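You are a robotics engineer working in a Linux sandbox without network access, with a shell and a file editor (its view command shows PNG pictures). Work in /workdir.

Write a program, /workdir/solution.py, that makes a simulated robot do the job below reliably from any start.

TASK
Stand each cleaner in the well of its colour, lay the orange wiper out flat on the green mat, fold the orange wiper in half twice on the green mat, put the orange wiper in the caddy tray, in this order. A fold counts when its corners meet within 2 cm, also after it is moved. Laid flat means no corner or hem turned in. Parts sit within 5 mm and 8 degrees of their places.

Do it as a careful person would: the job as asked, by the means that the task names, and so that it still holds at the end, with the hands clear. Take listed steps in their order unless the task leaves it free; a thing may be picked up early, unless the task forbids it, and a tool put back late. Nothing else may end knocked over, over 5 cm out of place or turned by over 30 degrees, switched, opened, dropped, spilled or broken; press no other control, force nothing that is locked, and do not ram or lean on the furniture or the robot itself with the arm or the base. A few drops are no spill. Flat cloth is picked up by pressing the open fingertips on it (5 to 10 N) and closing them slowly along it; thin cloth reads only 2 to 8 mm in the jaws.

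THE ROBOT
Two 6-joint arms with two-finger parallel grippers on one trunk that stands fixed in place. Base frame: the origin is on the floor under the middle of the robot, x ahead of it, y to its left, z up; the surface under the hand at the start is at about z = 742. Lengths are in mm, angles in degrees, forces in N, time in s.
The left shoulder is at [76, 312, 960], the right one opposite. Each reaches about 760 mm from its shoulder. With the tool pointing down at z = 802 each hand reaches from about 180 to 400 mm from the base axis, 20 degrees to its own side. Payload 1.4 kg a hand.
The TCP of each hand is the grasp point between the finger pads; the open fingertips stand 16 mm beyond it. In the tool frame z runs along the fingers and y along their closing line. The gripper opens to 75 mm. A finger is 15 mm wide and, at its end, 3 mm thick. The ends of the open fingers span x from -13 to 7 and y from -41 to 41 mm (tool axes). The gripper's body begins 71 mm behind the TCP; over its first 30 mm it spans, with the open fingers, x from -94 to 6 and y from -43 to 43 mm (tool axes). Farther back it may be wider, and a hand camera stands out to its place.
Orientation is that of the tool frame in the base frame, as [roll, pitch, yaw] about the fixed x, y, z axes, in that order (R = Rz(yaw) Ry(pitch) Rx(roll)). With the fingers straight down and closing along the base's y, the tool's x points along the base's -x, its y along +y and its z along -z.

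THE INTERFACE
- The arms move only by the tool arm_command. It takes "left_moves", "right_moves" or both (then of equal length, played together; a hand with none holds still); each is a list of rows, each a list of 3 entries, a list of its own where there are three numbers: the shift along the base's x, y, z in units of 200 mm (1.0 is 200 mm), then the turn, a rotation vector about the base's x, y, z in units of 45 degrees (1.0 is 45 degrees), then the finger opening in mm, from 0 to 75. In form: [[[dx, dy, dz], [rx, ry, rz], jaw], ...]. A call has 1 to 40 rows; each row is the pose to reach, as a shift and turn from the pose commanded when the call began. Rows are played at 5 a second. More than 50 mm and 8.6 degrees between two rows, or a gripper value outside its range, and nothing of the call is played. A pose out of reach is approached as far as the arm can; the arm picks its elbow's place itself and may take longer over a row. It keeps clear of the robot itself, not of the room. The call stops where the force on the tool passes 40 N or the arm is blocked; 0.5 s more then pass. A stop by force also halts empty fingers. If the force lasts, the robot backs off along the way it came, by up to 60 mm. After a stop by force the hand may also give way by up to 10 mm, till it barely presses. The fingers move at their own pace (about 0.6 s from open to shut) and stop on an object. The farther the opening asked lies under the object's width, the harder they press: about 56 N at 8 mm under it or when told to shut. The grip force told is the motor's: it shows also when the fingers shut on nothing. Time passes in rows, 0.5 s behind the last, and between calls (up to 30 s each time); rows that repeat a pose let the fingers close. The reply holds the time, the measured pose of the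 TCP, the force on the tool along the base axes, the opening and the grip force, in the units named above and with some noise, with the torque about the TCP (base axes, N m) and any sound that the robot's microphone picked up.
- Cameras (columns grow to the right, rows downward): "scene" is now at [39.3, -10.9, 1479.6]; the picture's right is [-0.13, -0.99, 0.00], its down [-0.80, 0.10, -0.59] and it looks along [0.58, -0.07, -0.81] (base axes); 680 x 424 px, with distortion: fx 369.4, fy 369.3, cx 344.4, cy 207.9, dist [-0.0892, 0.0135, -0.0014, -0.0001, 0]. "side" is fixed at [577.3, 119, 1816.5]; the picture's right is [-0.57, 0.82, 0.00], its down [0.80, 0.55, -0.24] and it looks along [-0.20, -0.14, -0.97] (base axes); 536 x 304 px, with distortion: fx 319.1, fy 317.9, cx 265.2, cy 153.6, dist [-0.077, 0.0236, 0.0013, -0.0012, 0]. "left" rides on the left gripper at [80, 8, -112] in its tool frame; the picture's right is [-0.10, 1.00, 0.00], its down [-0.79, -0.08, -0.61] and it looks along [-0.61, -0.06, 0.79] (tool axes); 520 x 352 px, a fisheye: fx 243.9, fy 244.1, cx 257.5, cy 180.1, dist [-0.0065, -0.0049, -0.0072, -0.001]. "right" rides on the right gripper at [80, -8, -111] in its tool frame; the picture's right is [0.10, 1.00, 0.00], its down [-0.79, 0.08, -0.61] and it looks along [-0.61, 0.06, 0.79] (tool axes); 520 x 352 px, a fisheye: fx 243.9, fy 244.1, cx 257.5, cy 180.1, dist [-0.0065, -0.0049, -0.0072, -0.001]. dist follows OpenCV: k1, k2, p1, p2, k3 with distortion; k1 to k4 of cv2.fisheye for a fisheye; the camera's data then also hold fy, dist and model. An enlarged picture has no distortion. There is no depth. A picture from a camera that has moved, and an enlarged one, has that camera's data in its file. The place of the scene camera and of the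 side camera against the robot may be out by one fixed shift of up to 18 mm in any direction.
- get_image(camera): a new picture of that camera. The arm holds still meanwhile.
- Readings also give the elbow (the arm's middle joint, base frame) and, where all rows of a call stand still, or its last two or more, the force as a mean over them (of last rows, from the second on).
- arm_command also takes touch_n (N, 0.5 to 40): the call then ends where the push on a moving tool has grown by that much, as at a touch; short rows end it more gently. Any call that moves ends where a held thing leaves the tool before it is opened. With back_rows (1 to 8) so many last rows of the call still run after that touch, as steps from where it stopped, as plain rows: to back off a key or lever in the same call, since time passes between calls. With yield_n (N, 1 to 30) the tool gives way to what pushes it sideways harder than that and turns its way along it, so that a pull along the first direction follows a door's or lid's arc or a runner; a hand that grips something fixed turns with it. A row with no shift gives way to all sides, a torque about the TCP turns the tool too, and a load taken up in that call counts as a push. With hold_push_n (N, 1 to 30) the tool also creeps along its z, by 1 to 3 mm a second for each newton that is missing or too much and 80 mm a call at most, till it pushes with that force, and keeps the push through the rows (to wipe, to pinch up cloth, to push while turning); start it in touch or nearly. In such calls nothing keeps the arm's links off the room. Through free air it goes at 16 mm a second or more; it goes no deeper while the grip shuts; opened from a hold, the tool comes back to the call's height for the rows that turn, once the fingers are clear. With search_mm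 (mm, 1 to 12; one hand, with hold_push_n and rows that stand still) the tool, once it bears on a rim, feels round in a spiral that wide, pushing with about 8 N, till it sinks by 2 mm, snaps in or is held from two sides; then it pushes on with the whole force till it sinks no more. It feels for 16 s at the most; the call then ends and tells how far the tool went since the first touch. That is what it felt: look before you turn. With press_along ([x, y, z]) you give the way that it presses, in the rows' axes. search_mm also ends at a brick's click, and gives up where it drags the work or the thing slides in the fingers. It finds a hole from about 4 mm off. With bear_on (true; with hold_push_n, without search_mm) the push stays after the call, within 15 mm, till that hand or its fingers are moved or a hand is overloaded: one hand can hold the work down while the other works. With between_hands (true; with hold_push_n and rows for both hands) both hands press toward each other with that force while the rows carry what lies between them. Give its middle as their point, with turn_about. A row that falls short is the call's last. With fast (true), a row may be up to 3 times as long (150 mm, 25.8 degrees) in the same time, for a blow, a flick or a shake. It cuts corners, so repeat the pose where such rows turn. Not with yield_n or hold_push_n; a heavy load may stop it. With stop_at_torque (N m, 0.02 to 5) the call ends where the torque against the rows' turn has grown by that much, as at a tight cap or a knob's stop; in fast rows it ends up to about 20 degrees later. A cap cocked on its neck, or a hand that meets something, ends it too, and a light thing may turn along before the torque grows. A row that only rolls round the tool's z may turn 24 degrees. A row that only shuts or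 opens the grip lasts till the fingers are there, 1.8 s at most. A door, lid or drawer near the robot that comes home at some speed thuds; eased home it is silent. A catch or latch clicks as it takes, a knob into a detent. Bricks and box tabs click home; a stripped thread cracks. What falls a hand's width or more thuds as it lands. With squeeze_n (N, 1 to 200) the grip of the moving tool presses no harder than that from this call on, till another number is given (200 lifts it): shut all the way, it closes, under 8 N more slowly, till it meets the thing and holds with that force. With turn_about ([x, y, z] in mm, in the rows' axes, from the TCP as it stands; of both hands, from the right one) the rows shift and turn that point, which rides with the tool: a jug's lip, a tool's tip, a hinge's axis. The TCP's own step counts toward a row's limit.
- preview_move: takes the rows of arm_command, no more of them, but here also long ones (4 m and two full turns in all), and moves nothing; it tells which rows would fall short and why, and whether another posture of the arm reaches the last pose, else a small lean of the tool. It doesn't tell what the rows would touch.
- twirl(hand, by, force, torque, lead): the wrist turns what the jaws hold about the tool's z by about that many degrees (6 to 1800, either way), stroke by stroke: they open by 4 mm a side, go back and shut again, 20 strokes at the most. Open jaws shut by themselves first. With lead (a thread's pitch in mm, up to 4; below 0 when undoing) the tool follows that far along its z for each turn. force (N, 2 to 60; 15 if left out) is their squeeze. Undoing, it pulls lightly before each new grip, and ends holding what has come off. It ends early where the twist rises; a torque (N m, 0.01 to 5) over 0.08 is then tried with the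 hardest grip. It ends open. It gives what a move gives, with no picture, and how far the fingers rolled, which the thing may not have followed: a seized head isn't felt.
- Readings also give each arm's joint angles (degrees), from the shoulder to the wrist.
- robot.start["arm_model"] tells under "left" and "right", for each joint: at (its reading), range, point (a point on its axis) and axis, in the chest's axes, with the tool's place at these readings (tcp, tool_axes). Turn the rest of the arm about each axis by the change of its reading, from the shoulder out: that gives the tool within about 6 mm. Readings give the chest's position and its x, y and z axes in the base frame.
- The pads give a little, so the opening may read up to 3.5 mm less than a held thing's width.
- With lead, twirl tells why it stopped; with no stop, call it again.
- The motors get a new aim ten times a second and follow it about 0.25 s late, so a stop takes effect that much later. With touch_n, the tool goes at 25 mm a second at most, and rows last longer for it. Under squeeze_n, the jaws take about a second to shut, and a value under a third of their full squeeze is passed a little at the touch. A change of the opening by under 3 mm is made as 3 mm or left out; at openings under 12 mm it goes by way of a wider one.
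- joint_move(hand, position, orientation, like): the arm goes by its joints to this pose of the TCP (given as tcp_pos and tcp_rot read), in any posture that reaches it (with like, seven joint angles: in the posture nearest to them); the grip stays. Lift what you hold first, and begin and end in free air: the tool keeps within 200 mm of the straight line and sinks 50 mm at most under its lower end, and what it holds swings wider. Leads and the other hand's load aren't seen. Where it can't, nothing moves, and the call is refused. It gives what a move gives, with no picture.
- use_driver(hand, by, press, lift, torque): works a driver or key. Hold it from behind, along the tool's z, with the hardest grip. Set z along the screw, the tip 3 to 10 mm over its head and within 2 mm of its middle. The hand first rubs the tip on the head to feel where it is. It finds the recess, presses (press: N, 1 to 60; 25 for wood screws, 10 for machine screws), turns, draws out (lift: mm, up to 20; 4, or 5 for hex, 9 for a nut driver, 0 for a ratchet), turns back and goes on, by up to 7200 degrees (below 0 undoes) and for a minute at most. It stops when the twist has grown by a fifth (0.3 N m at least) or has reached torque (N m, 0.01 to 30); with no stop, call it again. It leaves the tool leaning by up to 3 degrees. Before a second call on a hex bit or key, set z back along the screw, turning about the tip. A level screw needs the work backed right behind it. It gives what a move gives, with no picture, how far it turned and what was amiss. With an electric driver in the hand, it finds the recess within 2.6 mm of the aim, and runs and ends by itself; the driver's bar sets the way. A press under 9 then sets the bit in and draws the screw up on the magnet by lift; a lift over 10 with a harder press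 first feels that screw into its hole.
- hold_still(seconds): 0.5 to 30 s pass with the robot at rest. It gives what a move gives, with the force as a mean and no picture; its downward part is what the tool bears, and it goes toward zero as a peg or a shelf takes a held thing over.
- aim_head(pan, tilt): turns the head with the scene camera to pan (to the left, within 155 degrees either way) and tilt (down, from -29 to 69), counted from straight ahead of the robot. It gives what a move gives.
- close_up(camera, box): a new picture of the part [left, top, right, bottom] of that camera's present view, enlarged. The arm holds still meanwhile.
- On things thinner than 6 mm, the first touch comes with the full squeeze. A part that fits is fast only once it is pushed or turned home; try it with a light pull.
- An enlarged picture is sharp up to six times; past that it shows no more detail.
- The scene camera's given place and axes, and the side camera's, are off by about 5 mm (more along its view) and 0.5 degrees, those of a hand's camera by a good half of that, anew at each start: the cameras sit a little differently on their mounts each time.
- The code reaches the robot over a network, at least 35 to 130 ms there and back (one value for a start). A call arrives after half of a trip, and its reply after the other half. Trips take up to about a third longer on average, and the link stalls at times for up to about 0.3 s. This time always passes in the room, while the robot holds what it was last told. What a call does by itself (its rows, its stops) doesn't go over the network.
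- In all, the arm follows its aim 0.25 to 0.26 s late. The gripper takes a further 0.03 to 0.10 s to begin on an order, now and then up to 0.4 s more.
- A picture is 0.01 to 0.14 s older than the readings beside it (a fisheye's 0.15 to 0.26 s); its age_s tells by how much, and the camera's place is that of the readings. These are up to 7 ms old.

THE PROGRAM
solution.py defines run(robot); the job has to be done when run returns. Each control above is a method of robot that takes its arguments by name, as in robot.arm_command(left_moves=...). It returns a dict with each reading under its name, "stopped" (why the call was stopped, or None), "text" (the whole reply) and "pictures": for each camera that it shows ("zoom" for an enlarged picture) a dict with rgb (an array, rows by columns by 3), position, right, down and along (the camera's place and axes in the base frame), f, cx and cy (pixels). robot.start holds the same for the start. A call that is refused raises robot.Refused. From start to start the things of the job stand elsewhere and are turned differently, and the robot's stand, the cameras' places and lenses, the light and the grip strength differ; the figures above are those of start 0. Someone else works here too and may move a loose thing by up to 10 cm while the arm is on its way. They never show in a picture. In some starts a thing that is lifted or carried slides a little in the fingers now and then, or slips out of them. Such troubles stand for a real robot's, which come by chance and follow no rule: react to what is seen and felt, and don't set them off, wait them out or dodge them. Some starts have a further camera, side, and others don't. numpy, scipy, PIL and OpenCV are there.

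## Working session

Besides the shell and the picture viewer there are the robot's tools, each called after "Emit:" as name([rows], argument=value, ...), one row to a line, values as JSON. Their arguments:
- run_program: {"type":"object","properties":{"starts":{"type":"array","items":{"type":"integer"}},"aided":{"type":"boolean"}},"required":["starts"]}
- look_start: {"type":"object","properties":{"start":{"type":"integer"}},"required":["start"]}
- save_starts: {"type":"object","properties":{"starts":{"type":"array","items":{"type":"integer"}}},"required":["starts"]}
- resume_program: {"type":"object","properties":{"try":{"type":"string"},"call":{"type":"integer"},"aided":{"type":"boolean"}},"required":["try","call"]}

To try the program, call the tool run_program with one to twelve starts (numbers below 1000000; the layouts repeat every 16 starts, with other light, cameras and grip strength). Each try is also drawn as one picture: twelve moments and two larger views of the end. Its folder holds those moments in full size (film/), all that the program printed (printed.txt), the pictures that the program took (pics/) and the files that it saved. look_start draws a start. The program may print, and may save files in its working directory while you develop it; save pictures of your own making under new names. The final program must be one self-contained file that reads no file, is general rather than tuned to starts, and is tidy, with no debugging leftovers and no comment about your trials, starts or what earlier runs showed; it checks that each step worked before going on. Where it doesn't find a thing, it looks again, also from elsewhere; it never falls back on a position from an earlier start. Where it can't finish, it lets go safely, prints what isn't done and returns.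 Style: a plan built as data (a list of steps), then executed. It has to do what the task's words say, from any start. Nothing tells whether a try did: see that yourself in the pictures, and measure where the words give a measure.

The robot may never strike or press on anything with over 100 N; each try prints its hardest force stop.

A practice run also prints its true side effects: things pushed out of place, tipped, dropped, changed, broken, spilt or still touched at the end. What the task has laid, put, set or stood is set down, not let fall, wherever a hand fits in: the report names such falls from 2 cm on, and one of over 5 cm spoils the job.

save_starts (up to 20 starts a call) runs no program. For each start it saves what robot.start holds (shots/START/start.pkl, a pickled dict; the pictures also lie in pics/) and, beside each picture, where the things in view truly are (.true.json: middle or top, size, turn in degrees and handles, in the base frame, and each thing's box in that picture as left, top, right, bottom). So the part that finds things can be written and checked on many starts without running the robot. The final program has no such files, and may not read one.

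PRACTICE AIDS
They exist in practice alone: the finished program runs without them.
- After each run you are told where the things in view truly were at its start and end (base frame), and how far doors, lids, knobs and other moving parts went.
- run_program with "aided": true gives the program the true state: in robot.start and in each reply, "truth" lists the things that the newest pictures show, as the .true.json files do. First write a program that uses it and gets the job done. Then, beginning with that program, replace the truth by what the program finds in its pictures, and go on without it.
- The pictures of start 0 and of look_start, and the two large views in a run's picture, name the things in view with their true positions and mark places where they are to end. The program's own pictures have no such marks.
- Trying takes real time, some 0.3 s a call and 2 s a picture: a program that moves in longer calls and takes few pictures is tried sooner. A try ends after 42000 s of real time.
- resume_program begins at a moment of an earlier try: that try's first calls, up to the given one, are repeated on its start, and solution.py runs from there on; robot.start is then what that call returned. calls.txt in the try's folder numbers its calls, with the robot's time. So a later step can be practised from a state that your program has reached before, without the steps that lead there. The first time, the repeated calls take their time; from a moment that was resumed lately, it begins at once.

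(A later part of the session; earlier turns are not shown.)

```bash
cd /workdir; cat dev/devtools.py dev/setup.py dev/expG.py dev/strip.py build.sh dev/fake.py /tmp/dry/t.py
```

```text
# ================================================================ DEV ONLY
import pickle as _pickle, time as _time, os as _os
from PIL import Image as _Image
np.set_printoptions(precision=1, suppress=True, linewidth=200)
_DEV = dict(n=0, rig=None, t0=_time.time(), pics=0)
def LOG(*a):
    rig = _DEV['rig']
    with open('dev.log', 'a') as f:
        print(f"[{_DEV['n']} t{rig.state['t']:.0f}]" if rig else '', *[round(float(x), 1) if isinstance(x, (float, np.floating)) else x for x in a], file=f)
def TRUTH(name):
    return _DEV.setdefault('truth', {}).get(name)
def CLOTH(tag=''):
    t = TRUTH('orange wiper')
    if t: LOG(tag, 'CLOTH', np.array(t['own_corners']).astype(int).tolist(), 'top', t['top_z'], 'open', str(t['lies_open']))
    return t
def HAND(h, tag=''):
    rig = _DEV['rig']; s = rig.state
    LOG(tag, h, 'tip', rig.tip(h), 'az', heading(-leftward(rig.pose(h).rot[:2, 1])), 'lean', np.degrees(np.arcsin(-rig.pose(h).rot[2, 0])), 'F', s[h + '_ft_force'], 'w', s[h + '_width'], s[h + '_gripper_force'])
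def SHOT(pic, tag, marks=(), lines=(), extra=None):
    _os.makedirs('my', exist_ok=True); _DEV['pics'] += 1
    name = f"my/{_DEV['pics']:03d}_{tag}"
    im = np.ascontiguousarray(pic.rgb.copy())
    for l in lines:
        cv2.polylines(im, [np.int32(pic.pixels(l).round())], False, (0, 255, 255), 1)
    for m in marks:
        cv2.drawMarker(im, tuple(int(v) for v in pic.pixels(np.asarray(m, float)).round()), (0, 0, 255), cv2.MARKER_CROSS, 9, 1)
    _Image.fromarray(im).save(name + '.jpg', quality=88)
    rig = _DEV['rig']
    _pickle.dump(dict(pic={k: v for k, v in pic.__dict__.items() if k != 'rgb'}, png=cv2.imencode('.png', pic.rgb)[1], truth=dict(_DEV.get('truth', {})), n=_DEV['n'],
                      poses={h: tuple(rig.pose(h)) for h in HANDS}, widths={h: rig.width(h) for h in HANDS}, extra=_plain(extra)), open(name + '.pkl', 'wb'))
def SEEN(w, picture, tag, border):
    t = TRUTH('orange wiper'); m = TRUTH('green mat')
    d = vec(w.bench.mat - m['top'][:2], 0) if m else 0
    SHOT(picture, tag, marks=[vec(c) + d for c in t['own_corners']] if t else [], extra=dict(border=border, mat=w.bench.mat, yaw=w.bench.mat_yaw))
    if t: LOG(tag, 'corners', (np.array(t['own_corners']) + d).round().astype(int).tolist(), 'top', t['top_z'], 'open', str(t['lies_open']), 'area', str(round(cv2.contourArea(np.float32(border)) / 9e4, 2)))
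def _plain(x):
    if isinstance(x, dict): return {k: _plain(v) for k, v in x.items()}
    if isinstance(x, (list, tuple)): return [_plain(v) for v in x]
    if isinstance(x, Picture): return _plain(x.__dict__)
    return x
def KEEP(name, data): _pickle.dump(_plain(data), open(name + '.pkl', 'wb'))
START = int(_os.getcwd().split('start')[-1].split('_')[0]) if 'start' in _os.getcwd() else 0
_call = Rig.call
def _devcall(self, control, **k):
    _DEV['rig'] = self
    for t in self.state.get('truth', []): _DEV.setdefault('truth', {})[t['name']] = t
    r = _call(self, control, **k); _DEV['n'] += 1
    for t in r.get('truth', []): _DEV.setdefault('truth', {})[t['name']] = t
    if r.get('stopped'): LOG('  stop:', r['stopped'][:150])
    known = ('t:', 'left_', 'right_', 'left joints allow', 'right joints allow', 'chest', 'head pan', 'taken', 'stopped')
    odd = [l for l in r['text'].split('\n') if l and not l.startswith(known) and 'it has an f' not in l]
    if odd: LOG('  text:', ' | '.join(odd)[:300])
    return r
Rig.call = _devcall
def MARK(spots):
    import glob
    f = sorted(glob.glob('my/*.pkl'))[-1]; d = _pickle.load(open(f, 'rb')); d['extra']['spots'] = [np.array(s) for s in spots]; _pickle.dump(d, open(f, 'wb'))

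def setup(robot):
    rig = Rig(robot); bench = Bench(rig); w = Wiper(bench)
    if 'green mat' not in _DEV.get('truth', {}):
        for t in robot.start.get('truth', []): _DEV.setdefault('truth', {})[t['name']] = t
    bench.park(*HANDS); bench.find_mat(); LOG('mat', bench.mat, bench.mat_yaw, rig.scene_error.pos, TRUTH('green mat')['top'])
    d = bench.mat - TRUTH('green mat')['top'][:2]
    bench.things.update(caddy=Block(bench.on_mat(-35, 325), 0, (131, 100), 740, 778), pen=Post(bench.on_mat(65, 250), 10, 854), shirt=Post(bench.on_mat(14, -521), 125, 820))
    for n in ('contact cleaner can', 'alcohol bottle', 'swab tube', 'grease pen'):
        t = TRUTH(n)
        if t: bench.things[n] = Post(vec(t['centre'][:2]) + d, t['size'][0] / 2, t['foot_top_z'][1])
    for h in HANDS: bench.true_arm(h)
    _pickle.dump(dict(errors={h: rig.arms[h].errors for h in HANDS}, scene=tuple(rig.scene_error), mat=bench.mat, yaw=bench.mat_yaw, things={k: (type(v).__name__, tuple(v)) for k, v in bench.things.items()}, truth=_DEV['truth']), open('state.pkl', 'wb'))
    return rig, bench, w

def restore(robot, folder):
    rig = Rig(robot); bench = Bench(rig); w = Wiper(bench); s = _pickle.load(open(folder + '/state.pkl', 'rb'))
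    for h in HANDS: rig.arms[h].errors = s['errors'][h]
    rig.scene_error = Pose(*s['scene']); bench.mat, bench.mat_yaw = s['mat'], s['yaw']; _DEV['truth'] = s['truth']; _DEV['rig'] = rig
    bench.things = {k: globals()[n](*v) for k, (n, v) in s['things'].items()}
    return rig, bench, w

def run(robot):
    try: run2(robot)
    except Trouble as e:
        LOG('TROUBLE', e)
        for h in HANDS: HAND(h, 'end')
    except Exception:
        import traceback; LOG('CRASH', traceback.format_exc()); print('CRASH')

def P3(bench, x, y, z): return at_height(bench.on_mat(x, y), MAT_Z + z)
def TC(bench): return np.array(TRUTH('orange wiper')['own_corners']) - vec(TRUTH('green mat')['top'])

def drag(w, shape):
    rig, bench = w.rig, w.bench; X = 365 - bench.mat[0]; b = shape.points; c = shape.middle
    free = np.min([length(b - p) for p in w.last_held], axis=0) if w.last_held else length(b - c) - .5 * np.maximum(b[:, 0] - c[0], 0)
    k = np.argmax(free + .3 * np.clip(shape.bend, 0, 90) - 2 * np.maximum(215 - b[:, 0], 0))
    st = w.stances({'right': Hold(b[k] + shape.inward(k) * 20, heading(shape.inward(k)), 60)})
    if not st: raise Trouble('no stance')
    MARK([b[k]]); left = c[1] < bench.mat[1] - 110
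    if w.pinch(st):
        path = [(-320, 420), (-210, 370), (160, 40), (172, 18)] if left else [(170, 410), (60, 360), (-305, 40), (-320, 18)]
        w.carry({'right': [at_height(rig.tip('right'), 950), P3(bench, X, *path[0])]})
        w.carry({'right': [P3(bench, X, *p) for p in path[1:]]})
    w.let_go(['right'])

def corner_hold(shape, k, other, G):
    c, u, v = shape.vertex(k)
    if abs(v @ unit(other - c)) > abs(u @ unit(other - c)): u, v = v, u
    d = unit(u + v)
    return {0: Hold(c + 14 * d, heading(d), 30, 56, 0), 1: Hold(c + 22 * d, heading(d) + 90, 12, 46, 0), 2: Hold(c + 34 * u + 8 * v, heading(u), 12, 50, 1),
            3: Hold(c + 11 * u + 24 * v, heading(v), 12, 46, 1), 4: Hold(c + 30 * d, heading(d), 12, 46, 1)}[G]

def pairs(w, shape, G):
    found = []
    for k, flaw in shape.corners():
        free = min([280] + [length(shape[k] - p) for p in w.last_held])
        for way in (1, -1):
            end, worth = shape.straight_from(k, way)
            free2 = min([280] + [length(shape[end] - p) for p in w.last_held]); skew = abs(wrap(heading(shape[end] - shape[k]) - 90, 180))
            found.append((0.3 * worth + 0.2 * free + 0.12 * free2 - flaw - 0.15 * skew, k, end, flaw, worth, free))
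    for score, k, end, flaw, worth, free in sorted(found, reverse=True):
        if score < 60: break
        along = unit(shape[end] - shape[k]); holds = []
        for j, o in ((k, end), (end, k)):
            if shape.bend[j] > 45: holds.append(corner_hold(shape, j, shape[o], G))
            else: holds.append(Hold(shape[j] + 8 * shape.inward(j) - (25 if shape.bend[j] < -10 else 0) * along, heading(along) + 90, 45))
        if length(holds[0].spot - holds[1].spot) < 95: continue
        holds.sort(key=lambda h: -h.spot[1])
        for order in (holds, holds[::-1]):
            line = heading(order[0].spot - order[1].spot)
            st = abs(wrap(line - 90)) < 85 and w.stances(dict(zip(HANDS, order)))
            if st:
                LOG('PAIR score', score, 'flaw', flaw, 'worth', worth, 'free', free, 'len', length(shape[end] - shape[k]), 'bend', shape.bend[k], shape.bend[end], 'line', line)
                MARK([h.spot for h in holds]); return st

def lay(w, st, G, R, flip, watch):
    rig, bench = w.rig, w.bench; X = lambda x: x - bench.mat[0]; c0 = TC(bench)
    ids = [np.argmin(length(c0[:, :2] + bench.mat - (tip_of(st[h].pose) + st[h].shift)[:2])) for h in HANDS]
    body = np.sign(c0[:, 0].mean() + bench.mat[0] - np.mean([st[h].pose.pos[0] for h in HANDS]))
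    held = w.pinch(st)
    if len(held) < 2:
        LOG('MISS', held); rig.move({h: shifted(rig.pose(h), -12 * UP) for h in HANDS}); w.let_go(HANDS); w.last_held = []; return
    def both(lst, az=None, step=36):
        w.carry({h: [P3(bench, x, y + SIDE[h] * gap / 2, z) for x, y, gap, z in lst] for h in HANDS}, az, step)
    gap = length(rig.tip('left') - rig.tip('right')); turned = wrap(90 - heading(rig.tip('left') - rig.tip('right')))
    now = {h: heading(-leftward(rig.pose(h).rot[:2, 1])) + turned for h in HANDS}
    way = -1 if G == 0 else (body if flip else -body)
    az = {'left': -85, 'right': 85 if now['right'] > -10 else -85}
    if G in (1, 2): az = {h: np.clip(now[h], -100, 70) for h in HANDS} if G == 2 or not flip else {h: -now[h] if abs(now[h]) < 60 else now[h] for h in HANDS}
    w.carry({h: [at_height(rig.tip(h), MAT_Z + 120)] for h in HANDS})
    top = np.hypot(285, max(265 - gap, 0)) + 20
    both([(X(430), max(125 - gap / 2, 0), gap - 8, top)], az)
    gap = w.stretch() - 3; y = max(125 - gap / 2, 0); depth = np.hypot(280, max(265 - gap, 0)); ws = [rig.width(h) for h in HANDS]
    start = min(215, X(600)) if way < 0 else max(-200, X(215)); end = 140 if way > 0 else -140 if gap > 220 else max(-140, X(262))
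    both([(start, y, gap, depth + 10)], step=25); rig.wait(.8); SHOT(rig.look('scene'), 'hang'); LOG('hang', rig.tip('left') - vec(bench.mat, 742), TC(bench).round().tolist())
    h = {1: 24, 2: 12, 3: 12}[R]
    path = [(start + 55 * way, y, gap, depth - 15), (end - 35 * way, y, gap, h + 16), (end, y, gap, h)]
    if watch:
        for p in [path[0]] + list(np.linspace(path[0], path[1], 6)[1:]) + [path[2]]:
            both([p], step=24); SHOT(rig.look('right'), 'watch'); LOG('watch', rig.tip('left') - vec(bench.mat, 742), TC(bench).round().tolist())
    else: both(path, step=26)
    c1 = TC(bench); tips = [rig.tip(h) - vec(bench.mat, 742) for h in HANDS]
    if R == 2 and G:
        rig.stand(dict.fromkeys(HANDS, vec([0] * 7, np.linspace(0, 50, 8), 50)), hold_push_n=4, press_along=[0, 0, -1])
        rig.move({h: shifted(rig.pose(h), 30 * UP) for h in HANDS}, step=15); w.let_go(HANDS, 50)
    elif R == 3 and G:
        rig.try_move({h: shifted(rig.pose(h), vec(way * 18, SIDE[h] * 20, 0)) for h in HANDS}, step=8, jaws=dict.fromkeys(HANDS, 16)); w.let_go(HANDS, 16)
    else: w.let_go(HANDS, 45)
    return dict(ids=ids, way=way, gap=gap, ws=ws, tips=tips, c1=c1, c0=c0)

def run2(robot):
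    rig, bench, w = setup(robot); rng = np.random.default_rng(START + 50); last = None; trials = []; watched = False
    for step in range(16):
        shape = w.outline(f's{step}' + (f' G{last["G"]}R{last["R"]}F{last["flip"]}' if last and last['G'] else ''))
        if last: last.update(c2=TC(bench), open=TRUTH('orange wiper')['lies_open'], step=step); trials.append(last); KEEP('trials', trials); last = None
        if rig.state['t'] > 370: break
        G = rng.choice([1, 2, 3, 3, 4, 4]) if shape.share > .66 else 0; R = rng.choice([1, 2, 3]) if G else 1; flip = rng.choice([0, 1])
        try:
            st = step and pairs(w, shape, G)
            if st:
                watch = G and not watched and START % 3 == 0; watched = watched or watch
                last = lay(w, st, G, R, flip, watch)
                if last: last.update(G=G, R=R, flip=flip, share=shape.share)
            else: drag(w, shape)
        except Trouble as e:
            LOG('TROUBLE', e); HAND('left'); HAND('right')
            held = w.holding()
            if held: rig.try_move({h: bench.aloft(h, at_height(rig.tip(h), 790), rig.pose(h).rot) for h in held})
            w.let_go(HANDS); w.last_held = []
"""top-down strips of the outline pictures: strip.py run cols scale starts...  (one row a start)"""
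import sys,glob,pickle; sys.path.insert(0,'/workdir/dev')
from sol import *
from PIL import Image
def loadshot(f):
    d=pickle.load(open(f,'rb')); p=Picture.__new__(Picture); p.__dict__.update(d['pic']); p.rgb=cv2.imdecode(d['png'],1); return p,d
def topdown(f,scale=.42,ext=(-210,220,-290,230)):
    p,d=loadshot(f); mat=d['extra']['mat']
    xs=np.arange(ext[1],ext[0],-1/scale); ys=np.arange(ext[3],ext[2],-1/scale); G=np.stack(np.meshgrid(xs,ys,indexing='ij'),-1)+mat
    px=p.pixels(at_height(G,745.)).astype('f4'); im=cv2.remap(cv2.GaussianBlur(p.rgb,(0,0),.4/scale*.6),px[...,0],px[...,1],cv2.INTER_LINEAR)
    to=lambda q:(int(round((ext[3]-(q[1]-mat[1]))*scale)),int(round((ext[1]-(q[0]-mat[0]))*scale)))
    t=d['truth'].get('orange wiper')
    if t and 'green mat' in d['truth']:
        off=mat-d['truth']['green mat']['top'][:2]
        for i,c in enumerate(t['own_corners']): cv2.circle(im,to(vec(c[:2])+off),2,[(255,0,0),(0,0,255),(120,0,0),(0,200,255)][i],-1)
    for q in d['extra'].get('spots',[]): cv2.drawMarker(im,to(q),(0,0,0),cv2.MARKER_TILTED_CROSS,6,1)
    cv2.putText(im,f.split('/')[1].split('start')[1]+' '+f.split('/')[-1][4:-4]+(' %d%%'%(t['lies_open']*(100 if t['lies_open']<=1.01 else 1)) if t else ''),(2,11),0,.38,(0,0,0),1)
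    return im,to,d
def shots(run,s): return [f for f in sorted(glob.glob(f'runs/{run}_start{s}/my/*.pkl')) if (pickle.load(open(f,'rb'))['extra'] or {}).get('mat') is not None]
def grid(rows,cols):
    blank=next(r for r in rows if r)[0]*0; out=[]
    for r in rows:
        r=r+[blank]*(-len(r)%cols); out+=[np.hstack(r[i:i+cols]) for i in range(0,len(r),cols)]
    Image.fromarray(np.vstack(out)).save('v/m.png')
if __name__=='__main__':
    run=sys.argv[1]; a,b=map(int,sys.argv[2].split(':')); scale=float(sys.argv[3])
    starts=sys.argv[4:] or sorted((x.split('start')[1] for x in glob.glob(f'runs/{run}_start*')),key=int)
    rows=[[topdown(f,scale)[0] for f in shots(run,s)[a:b or None]] for s in starts]
    grid(rows,max(map(len,rows)))
#!/bin/bash
# ./build.sh [extra files appended]  -> solution.py ; also dev/sol.py (sources only, importable)
cd /workdir; cat src/*.py > dev/sol.py; cat src/*.py "$@" > solution.py; python3 -c "import ast;ast.parse(open('solution.py').read())"
"""kinematic dry run of solution.py with a fake robot (no vision)"""
import sys,pickle,numpy as np,os
from scipy.spatial.transform import Rotation as Rt
class Fake:
    class Refused(Exception): pass
    def __init__(s,start): 
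        s.start=pickle.load(open(f'/workdir/shots/{start}/start.pkl','rb')); s.s={k:v for k,v in s.start.items() if k!='pictures'}; s.check=None
    def arm_command(s,**k):
        for h in ('left','right'):
            rows=k.get(h+'_moves')
            if not rows: continue
            p0=np.array(s.s[h+'_tcp_pos']); R0=Rt.from_euler('xyz',s.s[h+'_tcp_rot'],degrees=True); p,R=p0,R0
            for d,r,j in rows:
                pn=p0+200*np.array(d); Rn=Rt.from_rotvec(45*np.array(r),degrees=True)*R0
                if np.linalg.norm(pn-p)>50 or np.degrees((Rn*R.inv()).magnitude())>8.6: raise s.Refused('step')
                p,R=pn,Rn
                if s.check: s.check(h,p,R.as_matrix(),j)
            s.s[h+'_tcp_pos']=list(p); s.s[h+'_tcp_rot']=list(R.as_euler('xyz',degrees=True)); s.s[h+'_width']=max(j,2)
        s.s['t']+=.5+len(rows or k.get('left_moves'))/5
        return dict(s.s,stopped=None,text='')
    def __getattr__(s,n): return lambda **k: dict(s.s,stopped=None,text='',pictures=dict(s.start['pictures'],zoom=s.start['pictures']['scene']))
import sys,time; sys.path[:0]=['/workdir','/workdir/dev']
import solution as S, numpy as np, os
from fake import Fake
from solution import *
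from scipy.spatial.distance import cdist
if os.path.exists('dev.log'): os.remove('dev.log')
for st,mat in ((2,(410,-245)),(1,(360,-245)),(11,(360,-45))):
    r=Fake(st); rig=Rig(r); bench=Bench(rig); bench.mat=vec(mat); w=Wiper(bench); S._DEV['rig']=rig
    bench.things.update(caddy=Block(bench.on_mat(-35, 325), 0, (131, 100), 740, 778), pen=Post(bench.on_mat(65, 250), 10, 854), shirt=Post(bench.on_mat(14, -521), 125, 820))
    def check(h,p,R,j):
        P=rig.arms[h].true(Pose(p,R)); room=rig.arms[h].room(P); c=clearance(P,gripper_points(j),bench.obstacles())
        if room<2 or c<8: print('   ',h,tip_of(P).round(),'room',room.round(1),'clear',c.round(1))
    r.check=check
    S.setup=lambda robot:(rig,bench,w); S.MARK=lambda *a:0; S.TRUTH=lambda n:dict(lies_open=0,own_corners=[[400,0,743]]*4,top=[400,0,742]); S.SHOT=lambda *a,**k:0
    def poly(pts):
        pts=bench.mat+np.array(pts,float); return Outline(np.vstack([np.linspace(a,b,int(length(b-a)/2),endpoint=False) for a,b in zip(pts,np.roll(pts,-1,0))]))
    X=lambda x:x-mat[0]
    shapes=[poly([(0,-100),(120,-80),(110,40),(-20,30)]),poly([(X(360),-350),(X(450),-105),(X(365),-20),(X(280),-105)]),
      poly([(-150,190),(-150,-160),(-20,-200),(110,40)]),poly([(-150,-150),(150,-150),(150,150),(-150,150)])]
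    def ol(tag):
        print(tag,round(r.s['t']))
        tag=tag.split()[0]
        if tag=='s9': raise KeyError
        return shapes[min(int(tag[1:]),3)]
    w.outline=ol
    t=time.time(); bench.park(*HANDS)
    try: run2(r)
    except KeyError: pass
    print('cpu',time.time()-t)
```

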